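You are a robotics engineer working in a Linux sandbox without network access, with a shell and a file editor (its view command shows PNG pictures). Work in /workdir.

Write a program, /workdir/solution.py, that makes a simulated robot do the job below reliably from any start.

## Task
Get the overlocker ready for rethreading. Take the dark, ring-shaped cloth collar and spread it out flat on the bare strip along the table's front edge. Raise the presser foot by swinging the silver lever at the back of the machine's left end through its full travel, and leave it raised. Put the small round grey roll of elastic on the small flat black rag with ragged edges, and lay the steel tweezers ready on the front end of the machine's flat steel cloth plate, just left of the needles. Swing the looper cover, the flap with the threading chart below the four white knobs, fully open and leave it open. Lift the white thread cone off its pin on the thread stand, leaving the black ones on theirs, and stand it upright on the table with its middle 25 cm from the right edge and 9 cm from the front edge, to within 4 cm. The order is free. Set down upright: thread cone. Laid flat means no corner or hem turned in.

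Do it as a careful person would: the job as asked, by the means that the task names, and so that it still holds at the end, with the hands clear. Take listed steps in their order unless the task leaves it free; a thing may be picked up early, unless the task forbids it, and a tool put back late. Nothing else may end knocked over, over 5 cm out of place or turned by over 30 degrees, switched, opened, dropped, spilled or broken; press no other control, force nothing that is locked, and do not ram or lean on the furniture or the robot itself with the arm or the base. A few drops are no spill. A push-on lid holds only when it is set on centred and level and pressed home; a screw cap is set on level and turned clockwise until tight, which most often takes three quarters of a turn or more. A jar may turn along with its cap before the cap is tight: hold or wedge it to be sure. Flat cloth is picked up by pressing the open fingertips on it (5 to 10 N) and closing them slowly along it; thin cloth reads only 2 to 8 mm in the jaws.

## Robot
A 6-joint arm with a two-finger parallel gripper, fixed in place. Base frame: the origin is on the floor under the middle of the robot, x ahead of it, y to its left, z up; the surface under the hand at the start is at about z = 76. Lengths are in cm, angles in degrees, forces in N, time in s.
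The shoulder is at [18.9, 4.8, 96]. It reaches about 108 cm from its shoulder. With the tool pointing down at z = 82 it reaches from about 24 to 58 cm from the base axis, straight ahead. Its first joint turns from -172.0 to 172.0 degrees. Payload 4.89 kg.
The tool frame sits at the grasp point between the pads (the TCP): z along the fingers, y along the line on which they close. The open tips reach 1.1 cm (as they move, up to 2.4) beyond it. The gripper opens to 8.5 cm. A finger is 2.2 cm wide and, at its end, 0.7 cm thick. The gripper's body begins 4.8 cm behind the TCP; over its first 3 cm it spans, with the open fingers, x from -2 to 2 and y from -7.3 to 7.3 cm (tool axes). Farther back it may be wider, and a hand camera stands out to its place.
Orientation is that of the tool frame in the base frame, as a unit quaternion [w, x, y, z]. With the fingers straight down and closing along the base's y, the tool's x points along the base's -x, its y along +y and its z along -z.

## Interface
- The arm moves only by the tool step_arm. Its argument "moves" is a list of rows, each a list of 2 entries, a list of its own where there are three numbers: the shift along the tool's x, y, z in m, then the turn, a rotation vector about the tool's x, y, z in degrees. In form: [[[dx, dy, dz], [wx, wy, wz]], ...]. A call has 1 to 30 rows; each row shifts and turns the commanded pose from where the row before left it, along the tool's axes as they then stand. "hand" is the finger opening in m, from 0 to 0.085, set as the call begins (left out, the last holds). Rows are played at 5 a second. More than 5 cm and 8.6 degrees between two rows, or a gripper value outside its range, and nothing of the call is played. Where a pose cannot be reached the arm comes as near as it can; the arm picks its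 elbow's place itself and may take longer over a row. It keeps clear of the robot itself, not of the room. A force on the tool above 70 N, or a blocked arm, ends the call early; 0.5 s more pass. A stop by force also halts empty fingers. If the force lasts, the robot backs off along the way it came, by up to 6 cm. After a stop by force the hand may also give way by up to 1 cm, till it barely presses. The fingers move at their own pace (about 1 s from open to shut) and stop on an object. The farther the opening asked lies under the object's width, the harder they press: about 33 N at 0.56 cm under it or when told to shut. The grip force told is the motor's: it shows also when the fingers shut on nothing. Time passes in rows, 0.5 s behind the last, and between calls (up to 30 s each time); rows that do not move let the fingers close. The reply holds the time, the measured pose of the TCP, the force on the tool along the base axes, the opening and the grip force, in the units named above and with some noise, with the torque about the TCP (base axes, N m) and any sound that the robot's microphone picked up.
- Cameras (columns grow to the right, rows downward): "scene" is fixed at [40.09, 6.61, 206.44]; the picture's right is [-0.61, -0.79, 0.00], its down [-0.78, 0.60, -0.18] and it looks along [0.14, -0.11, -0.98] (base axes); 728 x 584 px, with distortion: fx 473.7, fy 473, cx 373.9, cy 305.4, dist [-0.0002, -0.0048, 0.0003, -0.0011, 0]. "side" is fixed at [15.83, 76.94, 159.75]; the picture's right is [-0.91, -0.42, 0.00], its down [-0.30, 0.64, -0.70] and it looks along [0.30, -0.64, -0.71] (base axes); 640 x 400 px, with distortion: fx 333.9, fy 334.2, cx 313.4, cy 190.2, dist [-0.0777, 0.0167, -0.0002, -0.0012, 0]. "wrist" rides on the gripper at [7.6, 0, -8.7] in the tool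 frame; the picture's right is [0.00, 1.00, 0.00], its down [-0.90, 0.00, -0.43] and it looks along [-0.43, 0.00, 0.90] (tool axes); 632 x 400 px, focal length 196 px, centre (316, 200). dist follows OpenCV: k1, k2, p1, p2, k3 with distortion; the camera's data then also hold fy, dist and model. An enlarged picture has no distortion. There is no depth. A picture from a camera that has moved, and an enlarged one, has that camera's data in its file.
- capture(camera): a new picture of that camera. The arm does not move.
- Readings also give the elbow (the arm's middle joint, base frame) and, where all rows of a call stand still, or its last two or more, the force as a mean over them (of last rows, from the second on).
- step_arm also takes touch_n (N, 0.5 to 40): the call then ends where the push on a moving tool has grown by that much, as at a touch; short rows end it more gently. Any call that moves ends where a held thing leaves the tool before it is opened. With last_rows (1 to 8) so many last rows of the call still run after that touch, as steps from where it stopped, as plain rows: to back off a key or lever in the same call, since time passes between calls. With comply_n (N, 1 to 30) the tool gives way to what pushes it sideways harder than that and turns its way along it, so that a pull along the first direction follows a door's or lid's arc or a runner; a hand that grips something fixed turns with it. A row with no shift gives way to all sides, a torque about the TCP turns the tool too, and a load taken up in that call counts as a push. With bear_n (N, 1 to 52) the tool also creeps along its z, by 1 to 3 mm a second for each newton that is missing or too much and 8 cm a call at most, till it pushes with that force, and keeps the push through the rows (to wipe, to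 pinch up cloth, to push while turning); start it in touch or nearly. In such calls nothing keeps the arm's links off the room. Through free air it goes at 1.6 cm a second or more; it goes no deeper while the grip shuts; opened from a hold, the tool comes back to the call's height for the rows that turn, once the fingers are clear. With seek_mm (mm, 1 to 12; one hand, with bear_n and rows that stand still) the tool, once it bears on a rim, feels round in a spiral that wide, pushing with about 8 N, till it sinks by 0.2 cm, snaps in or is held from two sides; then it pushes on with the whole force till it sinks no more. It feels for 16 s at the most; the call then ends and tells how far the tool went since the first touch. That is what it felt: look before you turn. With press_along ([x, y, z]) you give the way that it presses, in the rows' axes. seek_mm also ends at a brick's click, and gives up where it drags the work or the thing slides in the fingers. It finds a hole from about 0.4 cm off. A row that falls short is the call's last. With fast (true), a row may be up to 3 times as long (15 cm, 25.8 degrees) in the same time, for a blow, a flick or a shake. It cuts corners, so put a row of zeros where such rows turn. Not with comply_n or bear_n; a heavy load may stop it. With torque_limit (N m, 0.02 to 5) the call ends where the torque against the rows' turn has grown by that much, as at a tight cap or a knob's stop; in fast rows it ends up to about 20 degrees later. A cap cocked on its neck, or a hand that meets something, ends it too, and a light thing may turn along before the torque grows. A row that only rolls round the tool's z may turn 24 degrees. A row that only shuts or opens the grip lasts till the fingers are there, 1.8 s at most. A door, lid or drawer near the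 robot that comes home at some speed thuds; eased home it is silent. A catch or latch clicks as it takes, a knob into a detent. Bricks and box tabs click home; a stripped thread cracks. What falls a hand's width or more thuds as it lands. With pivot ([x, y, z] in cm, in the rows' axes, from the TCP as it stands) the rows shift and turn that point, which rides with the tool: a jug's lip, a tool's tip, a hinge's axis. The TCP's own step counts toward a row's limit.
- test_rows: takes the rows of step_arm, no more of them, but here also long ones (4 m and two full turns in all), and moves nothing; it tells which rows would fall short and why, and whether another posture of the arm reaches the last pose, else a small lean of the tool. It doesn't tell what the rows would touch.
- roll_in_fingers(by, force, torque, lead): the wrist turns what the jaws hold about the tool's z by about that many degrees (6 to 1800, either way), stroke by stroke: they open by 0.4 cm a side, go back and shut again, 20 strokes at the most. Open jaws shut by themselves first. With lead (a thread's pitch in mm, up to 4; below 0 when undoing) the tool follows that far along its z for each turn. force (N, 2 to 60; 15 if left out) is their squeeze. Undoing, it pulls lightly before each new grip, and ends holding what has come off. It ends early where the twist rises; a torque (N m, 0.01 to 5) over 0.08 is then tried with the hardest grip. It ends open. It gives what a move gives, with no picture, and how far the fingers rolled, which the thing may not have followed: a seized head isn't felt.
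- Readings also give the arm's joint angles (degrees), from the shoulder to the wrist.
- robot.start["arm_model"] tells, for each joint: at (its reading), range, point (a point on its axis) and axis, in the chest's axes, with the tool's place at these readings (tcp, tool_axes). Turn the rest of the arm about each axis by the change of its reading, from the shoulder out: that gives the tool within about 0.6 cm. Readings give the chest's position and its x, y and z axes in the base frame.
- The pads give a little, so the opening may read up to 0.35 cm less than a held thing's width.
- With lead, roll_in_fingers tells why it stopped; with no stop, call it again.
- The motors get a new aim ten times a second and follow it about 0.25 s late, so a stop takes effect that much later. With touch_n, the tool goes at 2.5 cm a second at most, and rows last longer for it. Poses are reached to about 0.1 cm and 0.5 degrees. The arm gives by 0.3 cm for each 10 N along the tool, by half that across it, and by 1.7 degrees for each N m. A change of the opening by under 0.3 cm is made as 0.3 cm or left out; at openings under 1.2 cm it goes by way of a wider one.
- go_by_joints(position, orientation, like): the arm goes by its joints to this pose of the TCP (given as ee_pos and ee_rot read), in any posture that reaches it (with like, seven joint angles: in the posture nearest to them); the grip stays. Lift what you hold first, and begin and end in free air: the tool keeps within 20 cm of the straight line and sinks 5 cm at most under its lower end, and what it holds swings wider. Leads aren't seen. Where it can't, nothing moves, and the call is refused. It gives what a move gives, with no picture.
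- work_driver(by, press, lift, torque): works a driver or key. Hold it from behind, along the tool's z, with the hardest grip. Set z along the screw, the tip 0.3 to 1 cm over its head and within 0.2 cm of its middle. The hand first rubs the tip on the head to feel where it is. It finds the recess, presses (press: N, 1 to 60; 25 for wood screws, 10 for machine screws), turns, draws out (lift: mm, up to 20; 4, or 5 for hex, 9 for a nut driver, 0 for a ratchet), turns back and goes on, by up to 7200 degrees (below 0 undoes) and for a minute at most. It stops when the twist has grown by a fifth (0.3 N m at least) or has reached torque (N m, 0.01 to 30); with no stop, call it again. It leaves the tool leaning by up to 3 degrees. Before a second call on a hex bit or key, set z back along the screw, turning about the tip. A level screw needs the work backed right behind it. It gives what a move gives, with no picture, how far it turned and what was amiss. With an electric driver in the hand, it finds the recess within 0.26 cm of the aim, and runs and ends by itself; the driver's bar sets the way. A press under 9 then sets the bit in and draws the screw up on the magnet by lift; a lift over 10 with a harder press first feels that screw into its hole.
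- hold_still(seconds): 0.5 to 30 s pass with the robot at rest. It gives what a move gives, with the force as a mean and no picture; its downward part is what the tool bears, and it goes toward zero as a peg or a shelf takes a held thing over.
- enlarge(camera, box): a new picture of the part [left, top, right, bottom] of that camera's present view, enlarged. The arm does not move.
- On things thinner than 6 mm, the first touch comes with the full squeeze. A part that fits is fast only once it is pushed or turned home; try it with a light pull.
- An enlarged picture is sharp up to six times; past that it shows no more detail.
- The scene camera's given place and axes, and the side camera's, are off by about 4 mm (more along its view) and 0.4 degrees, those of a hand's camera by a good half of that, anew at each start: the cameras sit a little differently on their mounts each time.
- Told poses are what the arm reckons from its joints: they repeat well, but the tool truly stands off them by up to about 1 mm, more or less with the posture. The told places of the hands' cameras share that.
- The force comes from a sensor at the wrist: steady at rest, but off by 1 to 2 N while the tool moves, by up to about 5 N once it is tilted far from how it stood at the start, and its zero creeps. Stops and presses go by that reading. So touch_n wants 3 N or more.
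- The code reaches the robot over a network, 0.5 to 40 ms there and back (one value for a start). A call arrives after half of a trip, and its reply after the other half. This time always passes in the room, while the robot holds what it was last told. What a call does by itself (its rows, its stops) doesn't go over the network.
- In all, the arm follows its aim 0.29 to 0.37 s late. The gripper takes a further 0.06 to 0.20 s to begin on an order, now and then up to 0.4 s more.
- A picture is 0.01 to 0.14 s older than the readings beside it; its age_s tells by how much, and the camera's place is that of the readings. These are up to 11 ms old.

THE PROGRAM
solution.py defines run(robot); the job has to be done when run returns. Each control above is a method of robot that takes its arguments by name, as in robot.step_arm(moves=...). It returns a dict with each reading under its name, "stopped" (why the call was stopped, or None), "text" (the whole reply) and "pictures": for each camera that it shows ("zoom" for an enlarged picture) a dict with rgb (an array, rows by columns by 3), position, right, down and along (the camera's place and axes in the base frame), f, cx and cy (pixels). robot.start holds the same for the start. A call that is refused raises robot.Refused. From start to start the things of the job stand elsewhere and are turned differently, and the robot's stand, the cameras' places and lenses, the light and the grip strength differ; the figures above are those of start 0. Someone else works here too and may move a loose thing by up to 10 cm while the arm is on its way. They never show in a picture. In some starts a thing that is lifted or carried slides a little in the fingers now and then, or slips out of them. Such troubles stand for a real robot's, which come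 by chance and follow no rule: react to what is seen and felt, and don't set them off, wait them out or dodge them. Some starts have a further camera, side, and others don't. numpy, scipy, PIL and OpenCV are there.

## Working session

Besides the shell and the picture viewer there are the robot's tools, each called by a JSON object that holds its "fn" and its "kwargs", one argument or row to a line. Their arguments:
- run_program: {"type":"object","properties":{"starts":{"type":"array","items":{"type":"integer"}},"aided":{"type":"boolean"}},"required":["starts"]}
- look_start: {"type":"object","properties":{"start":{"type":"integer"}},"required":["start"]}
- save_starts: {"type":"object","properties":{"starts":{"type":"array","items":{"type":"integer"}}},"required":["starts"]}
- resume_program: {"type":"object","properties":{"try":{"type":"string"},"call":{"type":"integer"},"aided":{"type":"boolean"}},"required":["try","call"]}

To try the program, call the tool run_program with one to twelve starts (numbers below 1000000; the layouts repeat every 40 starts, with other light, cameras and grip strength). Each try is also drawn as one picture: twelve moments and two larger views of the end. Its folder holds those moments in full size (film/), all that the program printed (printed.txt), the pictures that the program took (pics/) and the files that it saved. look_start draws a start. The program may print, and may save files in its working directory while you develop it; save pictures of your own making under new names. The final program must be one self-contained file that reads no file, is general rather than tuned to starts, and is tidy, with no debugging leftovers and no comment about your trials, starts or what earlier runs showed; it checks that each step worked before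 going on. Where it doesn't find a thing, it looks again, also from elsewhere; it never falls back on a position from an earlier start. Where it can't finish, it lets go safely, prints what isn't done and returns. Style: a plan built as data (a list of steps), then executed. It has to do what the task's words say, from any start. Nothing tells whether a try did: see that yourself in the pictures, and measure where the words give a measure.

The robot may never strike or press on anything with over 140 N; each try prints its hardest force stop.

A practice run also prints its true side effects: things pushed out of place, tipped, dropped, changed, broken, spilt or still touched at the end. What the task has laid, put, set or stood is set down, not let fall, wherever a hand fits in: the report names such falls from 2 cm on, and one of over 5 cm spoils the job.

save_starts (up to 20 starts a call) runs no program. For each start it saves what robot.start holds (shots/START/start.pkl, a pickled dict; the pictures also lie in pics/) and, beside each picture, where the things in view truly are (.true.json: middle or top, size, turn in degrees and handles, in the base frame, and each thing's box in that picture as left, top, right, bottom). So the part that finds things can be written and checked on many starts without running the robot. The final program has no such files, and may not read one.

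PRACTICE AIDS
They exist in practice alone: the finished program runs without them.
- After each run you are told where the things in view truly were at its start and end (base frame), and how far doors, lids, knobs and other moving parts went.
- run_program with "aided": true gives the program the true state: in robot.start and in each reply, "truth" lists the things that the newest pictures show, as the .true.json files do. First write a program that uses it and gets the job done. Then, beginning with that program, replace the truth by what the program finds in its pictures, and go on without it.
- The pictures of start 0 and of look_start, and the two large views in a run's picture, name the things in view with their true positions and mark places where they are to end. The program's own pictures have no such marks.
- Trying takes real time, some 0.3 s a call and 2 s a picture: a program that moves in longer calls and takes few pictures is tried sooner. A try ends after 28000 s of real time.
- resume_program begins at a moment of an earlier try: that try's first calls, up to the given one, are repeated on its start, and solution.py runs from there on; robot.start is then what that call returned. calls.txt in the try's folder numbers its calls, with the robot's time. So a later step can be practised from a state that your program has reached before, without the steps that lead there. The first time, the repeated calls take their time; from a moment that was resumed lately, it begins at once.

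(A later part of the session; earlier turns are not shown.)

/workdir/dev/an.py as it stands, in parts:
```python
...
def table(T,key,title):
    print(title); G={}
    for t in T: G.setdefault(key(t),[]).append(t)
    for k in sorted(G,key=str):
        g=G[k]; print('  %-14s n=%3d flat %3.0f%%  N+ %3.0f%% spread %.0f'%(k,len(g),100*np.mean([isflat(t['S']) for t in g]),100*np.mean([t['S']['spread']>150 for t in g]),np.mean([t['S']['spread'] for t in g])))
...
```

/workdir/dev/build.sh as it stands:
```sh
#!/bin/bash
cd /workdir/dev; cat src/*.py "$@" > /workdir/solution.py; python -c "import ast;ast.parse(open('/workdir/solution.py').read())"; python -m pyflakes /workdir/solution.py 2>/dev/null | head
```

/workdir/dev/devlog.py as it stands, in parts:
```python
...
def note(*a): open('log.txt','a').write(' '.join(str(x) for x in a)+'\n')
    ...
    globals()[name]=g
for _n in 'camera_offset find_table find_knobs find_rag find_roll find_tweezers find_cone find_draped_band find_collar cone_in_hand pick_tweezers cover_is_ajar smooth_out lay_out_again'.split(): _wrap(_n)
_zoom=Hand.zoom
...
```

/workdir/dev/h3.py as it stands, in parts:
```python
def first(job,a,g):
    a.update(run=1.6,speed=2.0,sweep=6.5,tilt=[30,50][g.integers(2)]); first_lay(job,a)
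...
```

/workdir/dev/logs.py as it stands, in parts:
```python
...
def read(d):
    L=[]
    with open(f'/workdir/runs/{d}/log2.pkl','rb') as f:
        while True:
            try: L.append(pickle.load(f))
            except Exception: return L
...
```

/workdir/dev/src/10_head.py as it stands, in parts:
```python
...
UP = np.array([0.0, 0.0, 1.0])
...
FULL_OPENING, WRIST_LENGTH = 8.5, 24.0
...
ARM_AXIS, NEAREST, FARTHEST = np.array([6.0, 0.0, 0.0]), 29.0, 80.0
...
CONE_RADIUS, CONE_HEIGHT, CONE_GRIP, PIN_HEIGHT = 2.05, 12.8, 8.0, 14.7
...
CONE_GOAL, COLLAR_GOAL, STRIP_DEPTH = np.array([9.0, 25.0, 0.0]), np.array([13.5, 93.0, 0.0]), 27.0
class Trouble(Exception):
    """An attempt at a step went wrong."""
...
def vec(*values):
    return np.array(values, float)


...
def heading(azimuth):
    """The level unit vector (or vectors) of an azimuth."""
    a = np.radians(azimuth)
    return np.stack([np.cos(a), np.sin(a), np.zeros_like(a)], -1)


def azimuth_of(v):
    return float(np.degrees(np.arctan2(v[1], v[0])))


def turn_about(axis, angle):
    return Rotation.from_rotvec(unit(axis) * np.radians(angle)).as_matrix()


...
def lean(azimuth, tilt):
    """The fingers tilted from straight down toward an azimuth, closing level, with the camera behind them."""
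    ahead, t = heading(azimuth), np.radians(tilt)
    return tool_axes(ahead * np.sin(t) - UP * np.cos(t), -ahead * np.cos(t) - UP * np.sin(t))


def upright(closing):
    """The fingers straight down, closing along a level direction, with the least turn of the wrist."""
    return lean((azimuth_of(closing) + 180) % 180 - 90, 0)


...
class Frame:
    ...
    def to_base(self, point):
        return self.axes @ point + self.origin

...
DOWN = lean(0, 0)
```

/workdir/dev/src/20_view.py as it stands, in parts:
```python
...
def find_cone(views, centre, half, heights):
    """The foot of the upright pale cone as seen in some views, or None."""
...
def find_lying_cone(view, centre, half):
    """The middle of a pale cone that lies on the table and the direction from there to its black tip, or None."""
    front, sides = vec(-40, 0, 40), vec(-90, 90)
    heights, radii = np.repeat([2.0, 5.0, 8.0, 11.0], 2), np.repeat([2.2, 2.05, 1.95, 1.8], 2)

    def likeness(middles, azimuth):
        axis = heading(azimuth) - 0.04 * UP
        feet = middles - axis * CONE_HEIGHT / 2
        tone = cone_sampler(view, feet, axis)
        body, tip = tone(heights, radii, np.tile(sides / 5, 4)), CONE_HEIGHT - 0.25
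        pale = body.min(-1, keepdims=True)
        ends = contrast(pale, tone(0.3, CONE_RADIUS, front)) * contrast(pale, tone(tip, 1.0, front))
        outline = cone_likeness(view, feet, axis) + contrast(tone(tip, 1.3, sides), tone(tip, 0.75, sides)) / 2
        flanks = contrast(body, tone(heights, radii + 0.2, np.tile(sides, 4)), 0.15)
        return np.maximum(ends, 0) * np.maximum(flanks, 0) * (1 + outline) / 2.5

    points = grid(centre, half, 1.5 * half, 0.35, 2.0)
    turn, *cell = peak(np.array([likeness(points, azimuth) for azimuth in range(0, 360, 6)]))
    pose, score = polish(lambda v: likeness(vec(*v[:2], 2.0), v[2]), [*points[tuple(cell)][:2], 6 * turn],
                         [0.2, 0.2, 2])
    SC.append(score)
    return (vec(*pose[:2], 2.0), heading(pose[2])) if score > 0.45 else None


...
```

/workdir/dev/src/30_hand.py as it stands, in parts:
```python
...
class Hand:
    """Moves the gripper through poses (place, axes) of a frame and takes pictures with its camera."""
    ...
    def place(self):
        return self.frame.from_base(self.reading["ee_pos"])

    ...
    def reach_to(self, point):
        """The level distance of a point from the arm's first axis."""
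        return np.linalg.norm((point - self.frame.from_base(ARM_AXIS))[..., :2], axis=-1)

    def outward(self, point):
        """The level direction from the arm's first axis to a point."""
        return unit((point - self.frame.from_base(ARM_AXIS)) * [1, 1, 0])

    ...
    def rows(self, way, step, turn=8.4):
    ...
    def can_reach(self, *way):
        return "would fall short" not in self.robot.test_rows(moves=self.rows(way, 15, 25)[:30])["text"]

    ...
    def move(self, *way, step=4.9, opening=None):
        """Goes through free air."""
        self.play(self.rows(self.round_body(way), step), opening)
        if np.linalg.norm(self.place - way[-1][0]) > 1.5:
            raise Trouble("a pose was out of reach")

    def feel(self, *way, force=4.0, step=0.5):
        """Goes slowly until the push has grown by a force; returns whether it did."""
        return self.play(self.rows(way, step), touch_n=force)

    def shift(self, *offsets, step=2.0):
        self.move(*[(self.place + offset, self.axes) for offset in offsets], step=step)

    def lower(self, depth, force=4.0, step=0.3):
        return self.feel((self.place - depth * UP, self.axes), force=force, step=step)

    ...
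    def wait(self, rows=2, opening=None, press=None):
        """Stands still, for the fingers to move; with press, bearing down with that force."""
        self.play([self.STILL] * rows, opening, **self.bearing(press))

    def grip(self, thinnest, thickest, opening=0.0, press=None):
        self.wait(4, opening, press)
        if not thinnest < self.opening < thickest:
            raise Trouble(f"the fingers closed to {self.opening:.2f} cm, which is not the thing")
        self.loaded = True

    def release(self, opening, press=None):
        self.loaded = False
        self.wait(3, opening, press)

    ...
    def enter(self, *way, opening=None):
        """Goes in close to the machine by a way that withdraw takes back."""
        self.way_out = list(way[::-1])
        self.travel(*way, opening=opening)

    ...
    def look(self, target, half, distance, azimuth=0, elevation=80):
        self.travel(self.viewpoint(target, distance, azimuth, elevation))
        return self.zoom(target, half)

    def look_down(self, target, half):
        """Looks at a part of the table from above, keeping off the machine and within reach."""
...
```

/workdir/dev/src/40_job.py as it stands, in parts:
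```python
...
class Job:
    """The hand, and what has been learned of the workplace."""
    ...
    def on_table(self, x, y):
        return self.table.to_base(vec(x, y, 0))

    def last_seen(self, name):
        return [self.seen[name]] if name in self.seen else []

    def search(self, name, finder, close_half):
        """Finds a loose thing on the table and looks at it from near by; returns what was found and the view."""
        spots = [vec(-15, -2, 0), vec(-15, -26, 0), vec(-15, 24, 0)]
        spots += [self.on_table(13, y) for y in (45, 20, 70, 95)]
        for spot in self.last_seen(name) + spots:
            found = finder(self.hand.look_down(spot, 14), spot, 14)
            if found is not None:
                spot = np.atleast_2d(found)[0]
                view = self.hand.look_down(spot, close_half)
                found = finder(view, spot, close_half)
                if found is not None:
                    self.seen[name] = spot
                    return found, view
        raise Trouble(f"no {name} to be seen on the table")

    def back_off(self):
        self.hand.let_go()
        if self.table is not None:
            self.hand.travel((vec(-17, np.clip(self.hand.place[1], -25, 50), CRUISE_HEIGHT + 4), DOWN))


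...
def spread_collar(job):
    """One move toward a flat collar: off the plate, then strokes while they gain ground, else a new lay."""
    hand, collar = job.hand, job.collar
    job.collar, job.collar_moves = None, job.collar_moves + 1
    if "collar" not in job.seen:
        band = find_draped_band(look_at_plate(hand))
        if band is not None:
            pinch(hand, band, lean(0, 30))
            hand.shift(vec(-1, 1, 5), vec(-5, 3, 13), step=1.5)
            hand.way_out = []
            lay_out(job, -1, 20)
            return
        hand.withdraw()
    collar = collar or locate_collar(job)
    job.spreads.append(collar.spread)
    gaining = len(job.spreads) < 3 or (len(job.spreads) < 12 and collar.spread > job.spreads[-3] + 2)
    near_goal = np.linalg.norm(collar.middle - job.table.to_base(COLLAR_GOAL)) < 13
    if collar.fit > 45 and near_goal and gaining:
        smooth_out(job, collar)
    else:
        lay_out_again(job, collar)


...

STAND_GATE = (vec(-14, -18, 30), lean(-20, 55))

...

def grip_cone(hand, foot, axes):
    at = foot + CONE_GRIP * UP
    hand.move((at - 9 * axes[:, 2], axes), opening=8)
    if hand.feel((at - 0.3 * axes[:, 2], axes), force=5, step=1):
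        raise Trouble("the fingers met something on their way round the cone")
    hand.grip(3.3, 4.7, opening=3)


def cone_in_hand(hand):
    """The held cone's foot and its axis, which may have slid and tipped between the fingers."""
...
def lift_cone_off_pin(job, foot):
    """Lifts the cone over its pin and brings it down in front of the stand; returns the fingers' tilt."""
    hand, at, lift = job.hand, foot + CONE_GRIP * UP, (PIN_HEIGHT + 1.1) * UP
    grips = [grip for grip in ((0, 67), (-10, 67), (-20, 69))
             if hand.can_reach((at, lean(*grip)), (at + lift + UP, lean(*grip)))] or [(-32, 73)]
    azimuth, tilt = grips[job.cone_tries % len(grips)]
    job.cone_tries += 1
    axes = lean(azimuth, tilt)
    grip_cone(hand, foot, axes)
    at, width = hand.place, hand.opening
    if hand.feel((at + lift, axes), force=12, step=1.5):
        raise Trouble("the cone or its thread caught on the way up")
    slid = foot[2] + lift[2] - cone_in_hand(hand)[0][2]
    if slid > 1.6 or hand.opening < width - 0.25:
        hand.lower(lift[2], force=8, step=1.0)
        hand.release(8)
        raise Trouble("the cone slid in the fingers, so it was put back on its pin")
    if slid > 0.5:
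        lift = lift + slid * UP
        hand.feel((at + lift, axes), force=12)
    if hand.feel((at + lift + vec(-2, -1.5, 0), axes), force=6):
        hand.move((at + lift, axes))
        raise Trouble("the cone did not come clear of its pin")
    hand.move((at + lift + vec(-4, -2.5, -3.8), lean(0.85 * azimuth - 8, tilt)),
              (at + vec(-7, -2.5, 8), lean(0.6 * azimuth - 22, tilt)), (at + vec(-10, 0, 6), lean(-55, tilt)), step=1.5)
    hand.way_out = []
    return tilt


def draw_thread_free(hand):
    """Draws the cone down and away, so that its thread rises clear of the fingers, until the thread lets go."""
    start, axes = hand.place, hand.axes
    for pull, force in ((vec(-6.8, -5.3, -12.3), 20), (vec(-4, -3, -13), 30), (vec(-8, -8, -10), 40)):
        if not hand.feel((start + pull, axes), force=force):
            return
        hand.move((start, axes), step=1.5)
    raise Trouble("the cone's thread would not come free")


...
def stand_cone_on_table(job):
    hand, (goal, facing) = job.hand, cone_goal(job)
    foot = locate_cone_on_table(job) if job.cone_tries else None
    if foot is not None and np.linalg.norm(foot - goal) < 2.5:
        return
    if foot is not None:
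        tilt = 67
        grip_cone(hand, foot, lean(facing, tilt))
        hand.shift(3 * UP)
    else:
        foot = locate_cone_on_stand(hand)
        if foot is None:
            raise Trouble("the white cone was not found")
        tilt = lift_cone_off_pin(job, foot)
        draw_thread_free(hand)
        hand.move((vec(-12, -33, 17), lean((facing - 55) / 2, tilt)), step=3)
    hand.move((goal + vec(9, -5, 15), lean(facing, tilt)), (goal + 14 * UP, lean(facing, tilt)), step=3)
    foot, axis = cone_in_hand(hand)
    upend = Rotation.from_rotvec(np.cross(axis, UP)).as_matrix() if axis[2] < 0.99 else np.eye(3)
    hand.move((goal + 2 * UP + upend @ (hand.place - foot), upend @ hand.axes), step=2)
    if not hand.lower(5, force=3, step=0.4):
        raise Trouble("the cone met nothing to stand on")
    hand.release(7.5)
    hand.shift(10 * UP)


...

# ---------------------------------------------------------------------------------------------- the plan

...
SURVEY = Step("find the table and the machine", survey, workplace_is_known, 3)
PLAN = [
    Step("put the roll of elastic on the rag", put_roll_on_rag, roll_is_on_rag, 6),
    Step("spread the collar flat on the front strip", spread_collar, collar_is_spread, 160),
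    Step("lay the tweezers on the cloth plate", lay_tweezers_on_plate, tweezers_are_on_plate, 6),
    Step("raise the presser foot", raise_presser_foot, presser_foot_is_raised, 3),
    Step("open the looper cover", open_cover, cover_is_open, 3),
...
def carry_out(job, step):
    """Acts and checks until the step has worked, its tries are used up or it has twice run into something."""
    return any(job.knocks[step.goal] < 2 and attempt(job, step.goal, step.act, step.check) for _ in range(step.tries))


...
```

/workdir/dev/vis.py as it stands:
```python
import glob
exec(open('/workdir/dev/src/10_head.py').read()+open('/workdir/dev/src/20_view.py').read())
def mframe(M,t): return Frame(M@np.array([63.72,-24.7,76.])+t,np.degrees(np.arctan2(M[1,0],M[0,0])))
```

```bash
cd /workdir/dev; python - <<'E'
p='/workdir/dev/src/20_view.py'; s=open(p).read()
s=s.replace("    SC.append(score)\n",""); open(p,'w').write(s)
p='/workdir/dev/src/40_job.py'; s=open(p).read()
a=s.index('    def search('); b=s.index('    def back_off')
s=s[:a]+'''    def scan(self, finder, spots, close_half):
        """Looks down on spots until a thing shows, then at it from near by; gives what was found and the view."""
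        for spot in spots:
            found = finder(self.hand.look_down(spot, 14), spot, 14)
            if found is not None:
                spot = np.atleast_2d(found)[0]
                view = self.hand.look_down(spot, close_half)
                found = finder(view, spot, close_half)
                if found is not None:
                    return found, view
        return None, None

    def search(self, name, finder, close_half):
        """Scans the front of the table for a loose thing, first where it was last seen."""
        spots = [vec(-15, -2, 0), vec(-15, -26, 0), vec(-15, 24, 0)]
        spots += [self.on_table(13, y) for y in (45, 20, 70, 95)]
        found, view = self.scan(finder, self.last_seen(name) + spots, close_half)
        if found is None:
            raise Trouble(f"no {name} to be seen on the table")
        self.seen[name] = np.atleast_2d(found)[0]
        return found, view

'''+s[b:]
a=s.index('STAND_GATE = '); b=s.index('def grip_cone')
s=s[:a]+'''STAND_GATE, CONE_TILT = (vec(-14, -18, 30), lean(-20, 55)), 67


def facing_at(hand, place):
    """The azimuth along which the leaning hand reaches a place of the table well."""
    return float(np.interp(hand.reach_to(place), [29, 43, 60, 80, 95], [50, 25, 10, 10, -10]))


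def cone_goal(job):
    goal = job.table.to_base(CONE_GOAL)
    return goal, facing_at(job.hand, goal)


def spots_under_cone_way(job):
    return [cone_goal(job)[0], vec(-17, -30, 0), vec(-3, -34, 0)]


def locate_cone_at_stand(hand):
    """The foot of the cone, on its pin or hanging by its thread from the guide; or None."""
    hand.enter(STAND_GATE)
    for *spot, azimuth in ((14, -32, 16, -15), (10, -23, 13, 0), (20, -20, 16, -15), (8, -42, 16, -15)):
        views = [hand.look(spot + 7 * UP, 11.5, 33, azimuth + aside, 15) for aside in (0, -30)]
        foot = find_cone(views, spot, 10, spot[2] + np.linspace(-1, 1, 5))
        if foot is not None:
            return foot
    return None


def locate_standing_cone(hand, spot):
    for aside, half in ((0, 7), (-20, 12)):
        view = hand.look(spot + 3 * UP, half + 2, 26, facing_at(hand, spot) + aside, 48)
        foot = find_cone([view], spot, half, [0.0])
        if foot is not None:
            return foot * [1, 1, 0]
    return None


'''+s[b:]
s=s.replace('''    hand.way_out = []
    return tilt
''','''    return tilt
''')
a=s.index('def draw_thread_free'); b=s.index('# ---------------------------------------------------------------------------------------------- the plan')
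s=s[:a]+'''def draw_thread_free(hand, pull):
    """Draws the cone down and away, so that its thread rises clear of the fingers, until the thread lets go."""
    start, axes, hand.way_out = hand.place, hand.axes, []
    for force in (20, 30, 40):
        if not hand.feel((start + pull, axes), force=force):
            return
        hand.move((start, axes), step=1.5)
    raise Trouble("the cone's thread would not come free")


def take_cone_from_stand(job):
    hand = job.hand
    foot = locate_cone_at_stand(hand)
    if foot is None:
        raise Trouble("the white cone was not found")
    if foot[2] > 14.5:
        tilt, pull = lift_cone_off_pin(job, foot), vec(-6.8, -5.3, -12.3)
    else:
        tilt, pull = CONE_TILT, vec(-11, -8, -4)
        grip_cone(hand, foot, lean(15, tilt))
    draw_thread_free(hand, pull)
    hand.move((vec(-12, -33, 17), lean((cone_goal(job)[1] - 55) / 2, tilt)), step=3)
    return tilt


def take_standing_cone(job):
    hand = job.hand
    for spot in spots_under_cone_way(job):
        foot = locate_standing_cone(hand, spot)
        if foot is not None and (foot := locate_standing_cone(hand, foot)) is not None:
            grip_cone(hand, foot, lean(facing_at(hand, foot), CONE_TILT))
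            hand.shift(5 * UP)
            return CONE_TILT
    return None


def grip_lying_cone(hand, middle, tip):
    """Takes a lying cone from above, by the first grip in reach; gives its turn from the cone's axis, and its tilt."""
    for turn, tilt in ((0, CONE_TILT - 90), (180, -20), (0, 20), (180, 20)):
        axes = lean(azimuth_of(tip) + turn, tilt)
        at = middle + (CONE_GRIP - CONE_HEIGHT / 2) * tip - 0.85 * axes[:, 2]
        way = [(at + height * UP, axes) for height in (9, 5, 0)]
        if (at - WRIST_LENGTH * axes[:, 2])[0] < 2 and hand.can_reach(*way):
            hand.move(*way[:-1], opening=6.8)
            if hand.feel(way[-1], force=5) and hand.place[2] > at[2] + 0.4:
                raise Trouble("the fingers came down on something beside the cone")
            hand.grip(3.3, 4.7, opening=3)
            return turn, tilt
    raise Trouble("the cone lies out of reach")


def take_lying_cone(job):
    """Swings a cone that has fallen over upright. Where the grip does not allow that, lays it ready first."""
    hand, (goal, facing) = job.hand, cone_goal(job)
    roomy = goal + vec(4, 0, 8) + max(0, 40 - hand.reach_to(goal)) * hand.outward(goal)
    spots = spots_under_cone_way(job) + [vec(-24, 0, 0)]
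    for _ in range(3):
        found, _ = job.scan(find_lying_cone, spots, 10)
        if found is None:
            return None
        turn, tilt = grip_lying_cone(hand, *found)
        hand.shift(5 * UP)
        hand.move((roomy, lean(0, tilt)), (roomy, lean(facing + turn, tilt)), step=3)
        if (turn, tilt) == (0, CONE_TILT - 90):
            hand.move((roomy + 6 * UP, lean(facing, CONE_TILT)))
            return CONE_TILT
        hand.lower(6, force=3, step=0.4)
        hand.release(6.8)
        hand.shift(8 * UP)
        spots = [roomy * [1, 1, 0]] + spots
    raise Trouble("the cone would not lie so that it can be swung upright")


def stand_cone_on_table(job):
    """Takes the cone from the stand, or from wherever it has come down since, and sets it down at its place.

    Each way of taking it gives the tilt of the fingers that hold it upright.
    """
    hand, (goal, facing) = job.hand, cone_goal(job)
    tilt = job.cone_tries and (take_lying_cone(job) or take_standing_cone(job)) or take_cone_from_stand(job)
    way = [(goal + vec(9, -5, 15), lean(facing, tilt)), (goal + 14 * UP, lean(facing, tilt))]
    hand.move(*way[-1 if np.linalg.norm((hand.place - goal)[:2]) < 15 else 0:], step=3)
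    foot, axis = cone_in_hand(hand)
    upend = Rotation.from_rotvec(np.cross(axis, UP)).as_matrix() if axis[2] < 0.99 else np.eye(3)
    hand.move((goal + 2 * UP + upend @ (hand.place - foot), upend @ hand.axes), step=2)
    if not hand.lower(5, force=3, step=0.4):
        raise Trouble("the cone met nothing to stand on")
    hand.release(7.5)
    hand.shift(10 * UP)


def cone_stands_at_goal(job):
    goal = cone_goal(job)[0]
    foot = locate_standing_cone(job.hand, goal)
    return foot is not None and np.linalg.norm(foot - goal) < 2.5


'''+s[b:]
s=s.replace('''    way = [(goal + vec(9, -5, 15), lean(facing, tilt)), (goal + 14 * UP, lean(facing, tilt))]
    hand.move(*way[-1 if np.linalg.norm((hand.place - goal)[:2]) < 15 else 0:], step=3)
''','''    hand.move((goal + vec(9, -5, 15), lean(facing, tilt)), (goal + 14 * UP, lean(facing, tilt)), step=3)
''')
s=s.replace("for grip in ((0, 67), (-10, 67), (-20, 69))","for grip in ((0, CONE_TILT), (-10, CONE_TILT), (-20, 69))")
open(p,'w').write(s)
E
sed -i 's/find_cone find_draped_band/find_cone find_lying_cone grip_lying_cone find_draped_band/' devlog.py
cat > h11.py <<'E'


def run(robot):
    """cone: drop at a given x on the first carry, recover; then knock it over in several directions and recover"""
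    job=Job(robot); hand=job.hand; carry_out(job,SURVEY)
    rng=np.random.default_rng(int(abs(robot.start['pictures']['wrist']['rgb'].sum()))%100000)
    X=rng.choice([12.3,7.6,4.6,4.6,-2.0,-7,-11.5,-20]) if DROPX is None else DROPX
    pl=Hand.play; done=[]
    def play(self,rows,opening=None,**o):
        if done or not self.loaded: return pl(self,rows,opening,**o)
        p,ax=self.place,self.axes
        for k,(d,w) in enumerate(rows):
            p=p+ax@np.array(d)*100; ax=ax@Rotation.from_rotvec(np.radians(w)).as_matrix()
            if p[0]<X+0.3:
                pl(self,rows[:k+1]); done.append(1); note('DROP',self.place); print('DROP',self.place); self.release(5); raise Trouble('test drop')
        return pl(self,rows,opening,**o)
    Hand.play=play
    step=PLAN[-1]
    ok=carry_out(job,step); print('first',ok,hand.reading['clock'])
    for k in range(TIPS):
        if not ok: break
        goal=cone_goal(job)[0]; foot=locate_standing_cone(hand,goal)
        az=rng.uniform(-125,125); d=heading(az)
        try:
            hand.move((foot+22*UP,DOWN),opening=0)
            tilt=np.degrees(np.arcsin(np.clip((NEAREST+5-hand.reach_to(foot))/WRIST_LENGTH,0,0.5)))
            ax=turn_about(np.cross(UP,hand.outward(foot)),tilt)@DOWN
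            hand.move((foot-4.5*d+20*UP,ax),(foot-4.5*d+13*UP,ax)); hand.move((foot+2*d+13*UP,ax),step=1); hand.shift(7*UP); hand.wait(10)
        except Trouble as t: print('tipping',t); job.back_off()
        note('TIPPED',az); ok=carry_out(job,step); print('tipped to %.0f'%az,ok,hand.reading['clock'])
DROPX=None; TIPS=2
E
./build.sh devlog.py h11.py; awk 'length>120' src/*.py
```

```text
(no output)
```

{"fn": "run_program", "kwargs": {
  "starts": [12,35,2,9,4,8]
}}

```text
start 12: the program ran to its end; ended at 384 s after 211 calls; force stops 0; side effects: cone was dropped, not set down; part-used thread cone was let fall 13 cm into its place; picture: runs/042_start12/film.png
truly, at the start (base frame, cm): collar middle [63.3, 28.1, 80.2], its own corners [[61.8, 30.7, 76.1], [60.1, 23.6, 77.1], [66.8, 23.4, 82.6], [68.8, 32.5, 76.3]], 67% lying open; sewing table front top [35.5, 21.0, 76.0], turned -90.0 degrees; foot lifter lever middle [83.0, 24.8, 95.0], turned to -0.0 degrees (shut 0.0, open 40.0); elastic roll middle [51.7, 5.2, 76.6], turned 167.0 degrees; rag middle [60.3, -17.3, 76.2], its own corners [[58.2, -8.6, 76.1], [55.4, -23.9, 76.2], [66.0, -24.8, 76.1], [64.4, -10.1, 76.1]], 100% lying open; tweezers middle [57.2, 2.6, 76.4], turned -82.0 degrees; cloth plate top [66.0, 23.0, 82.5], turned -90.0 degrees; looper cover middle [66.7, 6.7, 84.5], turned to -0.0 degrees (shut 0.0, open 80.0); part-used thread cone middle [78.2, -27.4, 98.4], turned -30.0 degrees; lamp head middle [65.2, 17.8, 108.6], turned to 0.0 degrees (shut -50.0, open 50.0); left needle tension knob middle [65.8, 10.1, 93.7], turned to 0.0 degrees (shut -120.0, open 120.0); foot pressure screw middle [75.8, 19.0, 100.6], turned to 0.0 degrees (shut -180.0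, open 180.0); lamp neck middle [74.7, 6.8, 105.2], turned to 0.0 degrees (shut -25.0, open 70.0); right needle tension knob middle [65.8, 6.9, 93.7], turned to 0.0 degrees (shut -120.0, open 120.0); upper looper tension knob middle [65.8, 3.7, 93.7], turned to 0.0 degrees (shut -120.0, open 120.0); oil plug middle [77.4, 9.5, 99.6], turned -90.0 degrees
truly, at the end (base frame, cm): collar middle [63.3, 28.1, 80.2], its own corners [[61.8, 30.7, 76.1], [60.1, 23.6, 77.1], [66.8, 23.4, 82.6], [68.8, 32.5, 76.3]], 67% lying open; sewing table front top [35.5, 21.0, 76.0], turned -90.0 degrees; foot lifter lever middle [83.0, 24.8, 95.0], turned to -0.0 degrees (shut 0.0, open 40.0); elastic roll middle [51.7, 5.2, 76.6], turned 167.0 degrees; rag middle [60.3, -17.3, 76.2], its own corners [[58.2, -8.6, 76.1], [55.4, -23.9, 76.2], [66.0, -24.8, 76.1], [64.4, -10.1, 76.1]], 100% lying open; tweezers middle [57.2, 2.6, 76.4], turned -82.0 degrees; cloth plate top [66.0, 23.0, 82.5], turned -90.0 degrees; looper cover middle [66.7, 6.7, 84.5], turned to -0.0 degrees (shut 0.0, open 80.0); part-used thread cone middle [74.0, -17.8, 95.0], turned -8.0 degrees; needle magnet middle [70.4, -6.5, 98.8], turned -70.0 degrees; machine thread middle [70.8, -8.5, 106.5]; lower looper tension knob middle [65.8, 0.5, 93.7], turned to 0.0 degrees (shut -120.0, open 120.0); plus key middle [68.0, -7.4, 84.0], slid to -0.0 (shut 0.0, open 0.2); auto key middle [68.0, -7.4, 81.5], slid to -0.0 (shut 0.0, open 0.2); upper looper tension knob middle [65.8, 3.7, 93.7], turned to 0.0 degrees (shut -120.0, open 120.0); machine thread middle [74.2, -5.7, 106.5]
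truly, parts that move: foot lifter lever turns from 0 (shut) to 40 (open) degrees: -0 at the start, -0 to -0 on the way, -0 at the end; looper cover turns from 0 (shut) to 80 (open) degrees: -0 at the start, -0 to -0 on the way, -0 at the end; lamp head turns from -50 (shut) to 50 (open) degrees: 0 at the start, 0 to 0 on the way, 0 at the end; left needle tension knob turns from -120 (shut) to 120 (open) degrees: 0 at the start, 0 to 0 on the way, 0 at the end; foot pressure screw turns from -180 (shut) to 180 (open) degrees: 0 at the start, 0 to 0 on the way, 0 at the end; lamp neck turns from -25 (shut) to 70 (open) degrees: 0 at the start, 0 to 0 on the way, 0 at the end; right needle tension knob turns from -120 (shut) to 120 (open) degrees: 0 at the start, 0 to 0 on the way, 0 at the end; upper looper tension knob turns from -120 (shut) to 120 (open) degrees: 0 at the start, 0 to 0 on the way, 0 at the end
DROP [ 12.42 -33.92  39.91]
stand the white cone on the table: Trouble('test drop')
stand the white cone on the table: Trouble('the fingers closed to 2.99 cm, which is not the thing')
stand the white cone on the table: Trouble('the fingers closed to 2.96 cm, which is not the thing')
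stand the white cone on the table: Trouble('the fingers closed to 2.99 cm, which is not the thing')
stand the white cone on the table: Trouble('the fingers closed to 2.99 cm, which is not the thing')
stand the white cone on the table: Trouble('the fingers closed to 3.03 cm, which is not the thing')
stand the white cone on the table: Trouble('the fingers closed to 2.99 cm, which is not the thing')
first False 384.0

start 35: the program ran to its end; ended at 540 s after 290 calls; force stops 0; side effects: cone tipped; picture: runs/042_start35/film.png
truly, at the start (base frame, cm): collar middle [63.3, -21.9, 80.2], its own corners [[61.8, -19.3, 76.1], [60.1, -26.4, 77.1], [66.8, -26.6, 82.6], [68.8, -17.6, 76.3]], 67% lying open; sewing table front top [35.5, -29.0, 76.0], turned -90.0 degrees; foot lifter lever middle [83.0, -25.2, 95.0], turned to -0.0 degrees (shut 0.0, open 40.0); elastic roll middle [43.7, -49.5, 76.6], turned -17.0 degrees; rag middle [60.2, -67.3, 76.2], its own corners [[58.2, -58.6, 76.1], [55.3, -73.9, 76.2], [65.9, -74.8, 76.1], [64.4, -60.1, 76.1]], 100% lying open; tweezers middle [52.9, -51.6, 76.4], turned -117.0 degrees; cloth plate top [66.0, -27.0, 82.5], turned -90.0 degrees; looper cover middle [66.7, -43.4, 84.5], turned to -0.0 degrees (shut 0.0, open 80.0); part-used thread cone middle [78.2, -77.4, 98.4], turned -30.0 degrees
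truly, at the end (base frame, cm): collar middle [63.3, -21.9, 80.2], its own corners [[61.8, -19.3, 76.1], [60.1, -26.4, 77.1], [66.8, -26.6, 82.6], [68.8, -17.6, 76.3]], 67% lying open; sewing table front top [35.5, -29.0, 76.0], turned -90.0 degrees; foot lifter lever middle [83.0, -25.2, 95.0], turned to -0.0 degrees (shut 0.0, open 40.0); elastic roll middle [43.7, -49.5, 76.6], turned -17.0 degrees; rag middle [60.2, -67.3, 76.2], its own corners [[58.2, -58.6, 76.1], [55.3, -73.9, 76.2], [65.9, -74.8, 76.1], [64.4, -60.1, 76.1]], 100% lying open; tweezers middle [52.9, -51.6, 76.4], turned -117.0 degrees; cloth plate top [66.0, -27.0, 82.5], turned -90.0 degrees; looper cover middle [66.7, -43.4, 84.5], turned to -0.0 degrees (shut 0.0, open 80.0); part-used thread cone middle [38.4, -62.6, 77.9], turned -82.0 degrees; needle magnet middle [70.4, -56.5, 98.8], turned -70.0 degrees; machine thread middle [70.7, -58.5, 106.5]; lower looper tension knob middle [65.8, -49.5, 93.7], turned to 0.0 degrees (shut -120.0, open 120.0); plus key middle [68.0, -57.4, 84.0], slid to -0.0 (shut 0.0, open 0.2); upper looper tension knob middle [65.8, -46.3, 93.7], turned to 0.0 degrees (shut -120.0, open 120.0); tweezers arm middle [52.4, -51.1, 76.4], turned to -0.0 degrees (shut 0.0, open 4.0); auto key middle [68.0, -57.4, 81.5], slid to -0.0 (shut 0.0, open 0.2)
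truly, parts that move: foot lifter lever turns from 0 (shut) to 40 (open) degrees: -0 at the start, -0 to -0 on the way, -0 at the end; looper cover turns from 0 (shut) to 80 (open) degrees: -0 at the start, -0 to -0 on the way, -0 at the end; lamp head turns from -50 (shut) to 50 (open) degrees: 0 at the start, 0 to 0 on the way, 0 at the end; lamp neck turns from -25 (shut) to 70 (open) degrees: 0 at the start, 0 to 0 on the way, 0 at the end; upper looper tension knob turns from -120 (shut) to 120 (open) degrees: 0 at the start, 0 to 0 on the way, 0 at the end; right needle tension knob turns from -120 (shut) to 120 (open) degrees: 0 at the start, 0 to 0 on the way, 0 at the end; lower looper tension knob turns from -120 (shut) to 120 (open) degrees: 0 at the start, 0 to 0 on the way, 0 at the end; needle bar slides from 0 (shut) to 20 (open) mm: 0 at the start, 0 to 0 on the way, 0 at the end
DROP [ -7.33 -35.37  17.43]
stand the white cone on the table: Trouble('test drop')
first True 117.6
tipped to 60 True 163.3
stand the white cone on the table: Trouble('the fingers closed to 3.04 cm, which is not the thing')
stand the white cone on the table: Trouble('the fingers closed to 3.07 cm, which is not the thing')
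stand the white cone on the table: Trouble('the fingers closed to 2.99 cm, which is not the thing')
stand the white cone on the table: Trouble('the fingers closed to 3.04 cm, which is not the thing')
stand the white cone on the table: Trouble('the fingers closed to 3.04 cm, which is not the thing')
stand the white cone on the table: Trouble('the fingers closed to 3.04 cm, which is not the thing')
stand the white cone on the table: Trouble('the fingers closed to 2.99 cm, which is not the thing')
tipped to -7 False 539.7

start 2: the program ran to its end; ended at 208 s after 117 calls; force stops 0; side effects: none; picture: runs/042_start2/film.png
truly, at the start (base frame, cm): collar middle [63.3, 18.1, 80.2], its own corners [[61.8, 20.7, 76.1], [60.1, 13.6, 77.1], [66.8, 13.4, 82.6], [68.8, 22.4, 76.3]], 67% lying open; sewing table front top [35.5, 11.0, 76.0], turned -90.0 degrees; foot lifter lever middle [83.0, 14.8, 95.0], turned to -0.0 degrees (shut 0.0, open 40.0); elastic roll middle [50.7, -4.0, 76.6], turned 68.0 degrees; rag middle [60.3, -27.3, 76.2], its own corners [[58.2, -18.6, 76.1], [55.3, -33.9, 76.2], [65.9, -34.8, 76.1], [64.4, -20.1, 76.1]], 100% lying open; tweezers middle [40.1, -7.6, 76.4], turned 164.0 degrees; cloth plate top [66.0, 13.0, 82.5], turned -90.0 degrees; looper cover middle [66.7, -3.4, 84.5], turned to -0.0 degrees (shut 0.0, open 80.0); part-used thread cone middle [78.2, -37.4, 98.4], turned -30.0 degrees; lamp head middle [65.2, 7.8, 108.6], turned to 0.0 degrees (shut -50.0, open 50.0); foot pressure screw middle [75.8, 9.0, 100.6], turned to 0.0 degrees (shut -180.0, open 180.0); lamp neck middle [74.7, -3.2, 105.2], turned to 0.0 degrees (shut -25.0, open 70.0); left needle tension knob middle [65.8, 0.1,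 93.7], turned to 0.0 degrees (shut -120.0, open 120.0); right needle tension knob middle [65.8, -3.1, 93.7], turned to 0.0 degrees (shut -120.0, open 120.0); oil plug middle [77.4, -0.5, 99.6], turned -90.0 degrees; machine thread middle [80.1, -5.2, 107.5]
truly, at the end (base frame, cm): collar middle [63.3, 18.1, 80.2], its own corners [[61.8, 20.7, 76.1], [60.1, 13.6, 77.1], [66.8, 13.4, 82.6], [68.8, 22.4, 76.3]], 67% lying open; sewing table front top [35.5, 11.0, 76.0], turned -90.0 degrees; foot lifter lever middle [83.0, 14.8, 95.0], turned to -0.0 degrees (shut 0.0, open 40.0); elastic roll middle [50.7, -4.0, 76.6], turned 68.0 degrees; rag middle [60.3, -27.3, 76.2], its own corners [[58.2, -18.6, 76.1], [55.3, -33.9, 76.2], [65.9, -34.8, 76.1], [64.4, -20.1, 76.1]], 100% lying open; tweezers middle [40.1, -7.6, 76.4], turned 164.0 degrees; cloth plate top [66.0, 13.0, 82.5], turned -90.0 degrees; looper cover middle [66.7, -3.4, 84.5], turned to -0.0 degrees (shut 0.0, open 80.0); part-used thread cone middle [28.8, -25.4, 82.4], turned 152.0 degrees; tweezers arm middle [40.5, -7.1, 76.4], turned to -0.0 degrees (shut 0.0, open 4.0); threading wire middle [61.3, -11.4, 76.2], turned -92.0 degrees; threading wire middle [60.8, -8.7, 76.2], turned -102.0 degrees; lower looper tension knob middle [65.8, -9.5, 93.7], turned to 0.0 degrees (shut -120.0, open 120.0)
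truly, parts that move: foot lifter lever turns from 0 (shut) to 40 (open) degrees: -0 at the start, -0 to -0 on the way, -0 at the end; looper cover turns from 0 (shut) to 80 (open) degrees: -0 at the start, -0 to -0 on the way, -0 at the end; lamp head turns from -50 (shut) to 50 (open) degrees: 0 at the start, 0 to 0 on the way, 0 at the end; foot pressure screw turns from -180 (shut) to 180 (open) degrees: 0 at the start, 0 to 0 on the way, 0 at the end; lamp neck turns from -25 (shut) to 70 (open) degrees: 0 at the start, 0 to 0 on the way, 0 at the end; left needle tension knob turns from -120 (shut) to 120 (open) degrees: 0 at the start, 0 to 0 on the way, 0 at the end; right needle tension knob turns from -120 (shut) to 120 (open) degrees: 0 at the start, 0 to 0 on the way, 0 at the end; upper looper tension knob turns from -120 (shut) to 120 (open) degrees: 0 at the start, 0 to 0 on the way, 0 at the end
DROP [ -7.2  -35.48  17.34]
stand the white cone on the table: Trouble('test drop')
first True 117.4
tipped to -41 True 161.9
tipped to -33 True 208.4

start 9: the program ran to its end; ended at 218 s after 118 calls; force stops 0; side effects: none; picture: runs/042_start9/film.png
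truly, at the start (base frame, cm): collar middle [63.3, -11.9, 80.2], its own corners [[61.8, -9.3, 76.1], [60.1, -16.4, 77.1], [66.8, -16.6, 82.6], [68.8, -7.6, 76.3]], 67% lying open; sewing table front top [35.5, -19.0, 76.0], turned -90.0 degrees; foot lifter lever middle [83.0, -15.2, 95.0], turned to -0.0 degrees (shut 0.0, open 40.0); elastic roll middle [51.8, -43.3, 76.6], turned -76.0 degrees; rag middle [60.2, -57.3, 76.2], its own corners [[58.2, -48.6, 76.1], [55.3, -63.9, 76.2], [65.9, -64.8, 76.1], [64.4, -50.1, 76.1]], 100% lying open; tweezers middle [42.8, -39.4, 76.4], turned 43.0 degrees; cloth plate top [66.0, -17.0, 82.5], turned -90.0 degrees; looper cover middle [66.7, -33.4, 84.5], turned to -0.0 degrees (shut 0.0, open 80.0); part-used thread cone middle [78.2, -67.4, 98.4], turned -30.0 degrees; lamp head middle [65.2, -22.2, 108.6], turned to 0.0 degrees (shut -50.0, open 50.0); right needle tension knob middle [65.8, -33.1, 93.7], turned to 0.0 degrees (shut -120.0, open 120.0); left needle tension knob middle [65.8, -29.9, 93.7], turned to 0.0 degrees (shut -120.0, open 120.0); lamp neck middle [74.7, -33.2, 105.2], turned to 0.0 degrees (shut -25.0, open 70.0); upper looper tension knob middle [65.8, -36.3, 93.7], turned to 0.0 degrees (shut -120.0, open 120.0); machine thread middle [70.7, -48.5, 106.5]; lower looper tension knob middle [65.8, -39.5, 93.7], turned to 0.0 degrees (shut -120.0, open 120.0)
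truly, at the end (base frame, cm): collar middle [63.3, -11.9, 80.2], its own corners [[61.8, -9.3, 76.1], [60.1, -16.4, 77.1], [66.8, -16.6, 82.6], [68.8, -7.6, 76.3]], 67% lying open; sewing table front top [35.5, -19.0, 76.0], turned -90.0 degrees; foot lifter lever middle [83.0, -15.2, 95.0], turned to -0.0 degrees (shut 0.0, open 40.0); elastic roll middle [51.8, -43.3, 76.6], turned -76.0 degrees; rag middle [60.2, -57.3, 76.2], its own corners [[58.2, -48.6, 76.1], [55.3, -63.9, 76.2], [65.9, -64.8, 76.1], [64.4, -50.1, 76.1]], 100% lying open; tweezers middle [42.8, -39.4, 76.4], turned 43.0 degrees; cloth plate top [66.0, -17.0, 82.5], turned -90.0 degrees; looper cover middle [66.7, -33.4, 84.5], turned to -0.0 degrees (shut 0.0, open 80.0); part-used thread cone middle [28.8, -55.4, 82.4], turned -148.0 degrees; tweezers arm middle [43.0, -40.0, 76.4], turned to -0.0 degrees (shut 0.0, open 4.0); threading wire middle [61.3, -41.4, 76.2], turned -92.0 degrees; threading wire middle [60.8, -38.7, 76.2], turned -102.0 degrees
truly, parts that move: foot lifter lever turns from 0 (shut) to 40 (open) degrees: -0 at the start, -0 to -0 on the way, -0 at the end; looper cover turns from 0 (shut) to 80 (open) degrees: -0 at the start, -0 to -0 on the way, -0 at the end; lamp head turns from -50 (shut) to 50 (open) degrees: 0 at the start, 0 to 0 on the way, 0 at the end; right needle tension knob turns from -120 (shut) to 120 (open) degrees: 0 at the start, 0 to 0 on the way, 0 at the end; left needle tension knob turns from -120 (shut) to 120 (open) degrees: 0 at the start, 0 to 0 on the way, 0 at the end; lamp neck turns from -25 (shut) to 70 (open) degrees: 0 at the start, 0 to 0 on the way, 0 at the end; upper looper tension knob turns from -120 (shut) to 120 (open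) degrees: 0 at the start, 0 to 0 on the way, 0 at the end; lower looper tension knob turns from -120 (shut) to 120 (open) degrees: 0 at the start, 0 to 0 on the way, 0 at the end
DROP [ -7.3  -35.49  17.48]
stand the white cone on the table: Trouble('test drop')
first True 118.7
tipped to -100 True 166.4
tipped to -110 True 218.2

start 4: the program ran to its end; ended at 560 s after 334 calls; force stops 0; side effects: cone tipped; picture: runs/042_start4/film.png
truly, at the start (base frame, cm): collar middle [31.9, 57.6, 80.2], its own corners [[29.0, 58.3, 76.1], [32.9, 52.1, 77.1], [37.8, 56.8, 82.6], [32.8, 64.5, 76.3]], 67% lying open; sewing table front top [17.3, 32.9, 76.0], turned -45.0 degrees; foot lifter lever middle [48.2, 69.1, 95.0], turned to -0.0 degrees (shut 0.0, open 40.0); elastic roll middle [47.3, 29.6, 76.6], turned -126.0 degrees; rag middle [61.9, 23.3, 76.2], its own corners [[54.3, 28.0, 76.1], [63.1, 15.2, 76.2], [71.3, 22.0, 76.1], [59.8, 31.4, 76.1]], 100% lying open; tweezers middle [39.1, 22.3, 76.4], turned 28.0 degrees; cloth plate top [37.5, 55.9, 82.5], turned -45.0 degrees; looper cover middle [49.5, 44.8, 84.5], turned to -0.0 degrees (shut 0.0, open 80.0); part-used thread cone middle [81.7, 28.9, 98.4], turned 15.0 degrees; machine thread middle [63.6, 41.4, 106.5]; lamp head middle [40.6, 51.6, 108.6], turned to 0.0 degrees (shut -50.0, open 50.0); needle magnet middle [61.4, 38.1, 98.8], turned -25.0 degrees; lower looper tension knob middle [53.2, 39.8, 93.7], turned to 0.0 degrees (shut -120.0, open 120.0); cone thread middle [75.8, 31.1, 108.8]; lamp neck middle [55.0, 50.6, 105.2], turned to 0.0 degrees (shut -25.0, open 70.0); machine thread middle [62.0, 48.3, 107.5]
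truly, at the end (base frame, cm): collar middle [31.9, 57.6, 80.2], its own corners [[29.0, 58.3, 76.1], [32.9, 52.1, 77.1], [37.8, 56.8, 82.6], [32.8, 64.5, 76.3]], 67% lying open; sewing table front top [17.3, 32.9, 76.0], turned -45.0 degrees; foot lifter lever middle [48.2, 69.1, 95.0], turned to -0.0 degrees (shut 0.0, open 40.0); elastic roll middle [47.3, 29.6, 76.6], turned -126.0 degrees; rag middle [61.9, 23.3, 76.2], its own corners [[54.3, 28.0, 76.1], [63.1, 15.2, 76.2], [71.3, 22.0, 76.1], [59.8, 31.4, 76.1]], 100% lying open; tweezers middle [39.1, 22.3, 76.4], turned 28.0 degrees; cloth plate top [37.5, 55.9, 82.5], turned -45.0 degrees; looper cover middle [49.5, 44.8, 84.5], turned to -0.0 degrees (shut 0.0, open 80.0); part-used thread cone middle [46.9, 8.9, 77.9], turned 130.0 degrees; needle magnet middle [61.4, 38.1, 98.8], turned -25.0 degrees; lower looper tension knob middle [53.2, 39.8, 93.7], turned to 0.0 degrees (shut -120.0, open 120.0); plus key middle [60.4, 35.8, 84.0], slid to -0.0 (shut 0.0, open 0.2); tweezers arm middle [39.2, 21.7, 76.4], turned to -0.0 degrees (shut 0.0, open 4.0); auto key middle [60.4, 35.8, 81.5], slid to -0.0 (shut 0.0, open 0.2); upper looper tension knob middle [51.0, 42.1, 93.7], turned to 0.0 degrees (shut -120.0, open 120.0); machine thread middle [63.6, 41.4, 106.5]
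truly, parts that move: foot lifter lever turns from 0 (shut) to 40 (open) degrees: -0 at the start, -0 to -0 on the way, -0 at the end; looper cover turns from 0 (shut) to 80 (open) degrees: -0 at the start, -0 to -0 on the way, -0 at the end; lamp head turns from -50 (shut) to 50 (open) degrees: 0 at the start, 0 to 0 on the way, 0 at the end; lower looper tension knob turns from -120 (shut) to 120 (open) degrees: 0 at the start, 0 to 0 on the way, 0 at the end; lamp neck turns from -25 (shut) to 70 (open) degrees: 0 at the start, 0 to 0 on the way, 0 at the end; upper looper tension knob turns from -120 (shut) to 120 (open) degrees: 0 at the start, 0 to 0 on the way, 0 at the end; needle bar slides from 0 (shut) to 20 (open) mm: 0 at the start, 0 to 0 on the way, 0 at the end; left needle tension knob turns from -120 (shut) to 120 (open) degrees: 0 at the start, 0 to 0 on the way, 0 at the end
DROP [-11.99 -33.    17.01]
stand the white cone on the table: Trouble('test drop')
first True 113.1
tipped to -46 True 157.3
stand the white cone on the table: Trouble('the fingers closed to 3.00 cm, which is not the thing')
stand the white cone on the table: Trouble('the fingers closed to 3.04 cm, which is not the thing')
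stand the white cone on the table: Trouble('the fingers closed to 3.00 cm, which is not the thing')
stand the white cone on the table: Trouble('the fingers closed to 3.04 cm, which is not the thing')
stand the white cone on the table: Trouble('the fingers closed to 3.00 cm, which is not the thing')
stand the white cone on the table: Trouble('the fingers closed to 3.00 cm, which is not the thing')
stand the white cone on the table: Trouble('the fingers closed to 3.04 cm, which is not the thing')
tipped to 4 False 560.5

start 8: the program ran to its end; ended at 312 s after 163 calls; force stops 0; side effects: none; picture: runs/042_start8/film.png
truly, at the start (base frame, cm): collar middle [63.3, 8.1, 80.2], its own corners [[61.8, 10.7, 76.1], [60.1, 3.6, 77.1], [66.8, 3.4, 82.6], [68.8, 12.5, 76.3]], 67% lying open; sewing table front top [35.5, 1.0, 76.0], turned -90.0 degrees; foot lifter lever middle [83.0, 4.8, 95.0], turned to -0.0 degrees (shut 0.0, open 40.0); elastic roll middle [53.0, -22.9, 76.6], turned 179.0 degrees; rag middle [60.3, -37.3, 76.2], its own corners [[58.2, -28.6, 76.1], [55.4, -43.9, 76.2], [66.0, -44.8, 76.1], [64.4, -30.1, 76.1]], 100% lying open; tweezers middle [45.7, -18.7, 76.4], turned 61.0 degrees; cloth plate top [66.0, 3.0, 82.5], turned -90.0 degrees; looper cover middle [66.7, -13.3, 84.5], turned to -0.0 degrees (shut 0.0, open 80.0); part-used thread cone middle [78.2, -47.4, 98.4], turned -30.0 degrees; lamp head middle [65.2, -2.2, 108.6], turned to 0.0 degrees (shut -50.0, open 50.0); foot pressure screw middle [75.8, -1.0, 100.6], turned to 0.0 degrees (shut -180.0, open 180.0)
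truly, at the end (base frame, cm): collar middle [63.3, 8.1, 80.2], its own corners [[61.8, 10.7, 76.1], [60.1, 3.6, 77.1], [66.8, 3.4, 82.6], [68.8, 12.5, 76.3]], 67% lying open; sewing table front top [35.5, 1.0, 76.0], turned -90.0 degrees; foot lifter lever middle [83.0, 4.8, 95.0], turned to -0.0 degrees (shut 0.0, open 40.0); elastic roll middle [53.0, -22.9, 76.6], turned 179.0 degrees; rag middle [60.3, -37.3, 76.2], its own corners [[58.2, -28.6, 76.1], [55.4, -43.9, 76.2], [66.0, -44.8, 76.1], [64.4, -30.1, 76.1]], 100% lying open; tweezers middle [45.7, -18.7, 76.4], turned 61.0 degrees; cloth plate top [66.0, 3.0, 82.5], turned -90.0 degrees; looper cover middle [66.7, -13.3, 84.5], turned to -0.0 degrees (shut 0.0, open 80.0); part-used thread cone middle [30.8, -34.6, 82.4], turned -132.0 degrees; tweezers arm middle [46.1, -19.2, 76.4], turned to -0.0 degrees (shut 0.0, open 4.0); threading wire middle [61.3, -21.4, 76.2], turned -92.0 degrees; threading wire middle [60.8, -18.7, 76.2], turned -102.0 degrees; lower looper tension knob middle [65.8, -19.5, 93.7], turned to 0.0 degrees (shut -120.0, open 120.0); plus key middle [68.0, -27.4, 84.0], slid to -0.0 (shut 0.0, open 0.2); taped pin magnet middle [60.8, -15.5, 76.8], turned -96.0 degrees; upper looper tension knob middle [65.8, -16.3, 93.7], turned to 0.0 degrees (shut -120.0, open 120.0)
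truly, parts that move: foot lifter lever turns from 0 (shut) to 40 (open) degrees: -0 at the start, -0 to -0 on the way, -0 at the end; looper cover turns from 0 (shut) to 80 (open) degrees: -0 at the start, -0 to -0 on the way, -0 at the end; lamp head turns from -50 (shut) to 50 (open) degrees: 0 at the start, 0 to 0 on the way, 0 at the end; foot pressure screw turns from -180 (shut) to 180 (open) degrees: 0 at the start, 0 to 0 on the way, 0 at the end; needle bar slides from 0 (shut) to 20 (open) mm: 0 at the start, 0 to 0 on the way, 0 at the end; left needle tension knob turns from -120 (shut) to 120 (open) degrees: 0 at the start, 0 to 0 on the way, 0 at the end; presser foot slides from 0 (shut) to 8 (open) mm: -0 at the start, -0 to -0 on the way, -0 at the end; tweezers arm turns from 0 (shut) to 4 (open) degrees: -0 at the start, -0 to -0 on the way, -0 at the end
stand the white cone on the table: Trouble('stopped in row 3: the held thing left the tool; the commanded pose is now the measured one')
DROP [-20.55 -26.37  14.79]
stand the white cone on the table: Trouble('test drop')
first True 168.5
tipped to 101 True 251.9
tipped to 30 True 311.9
```

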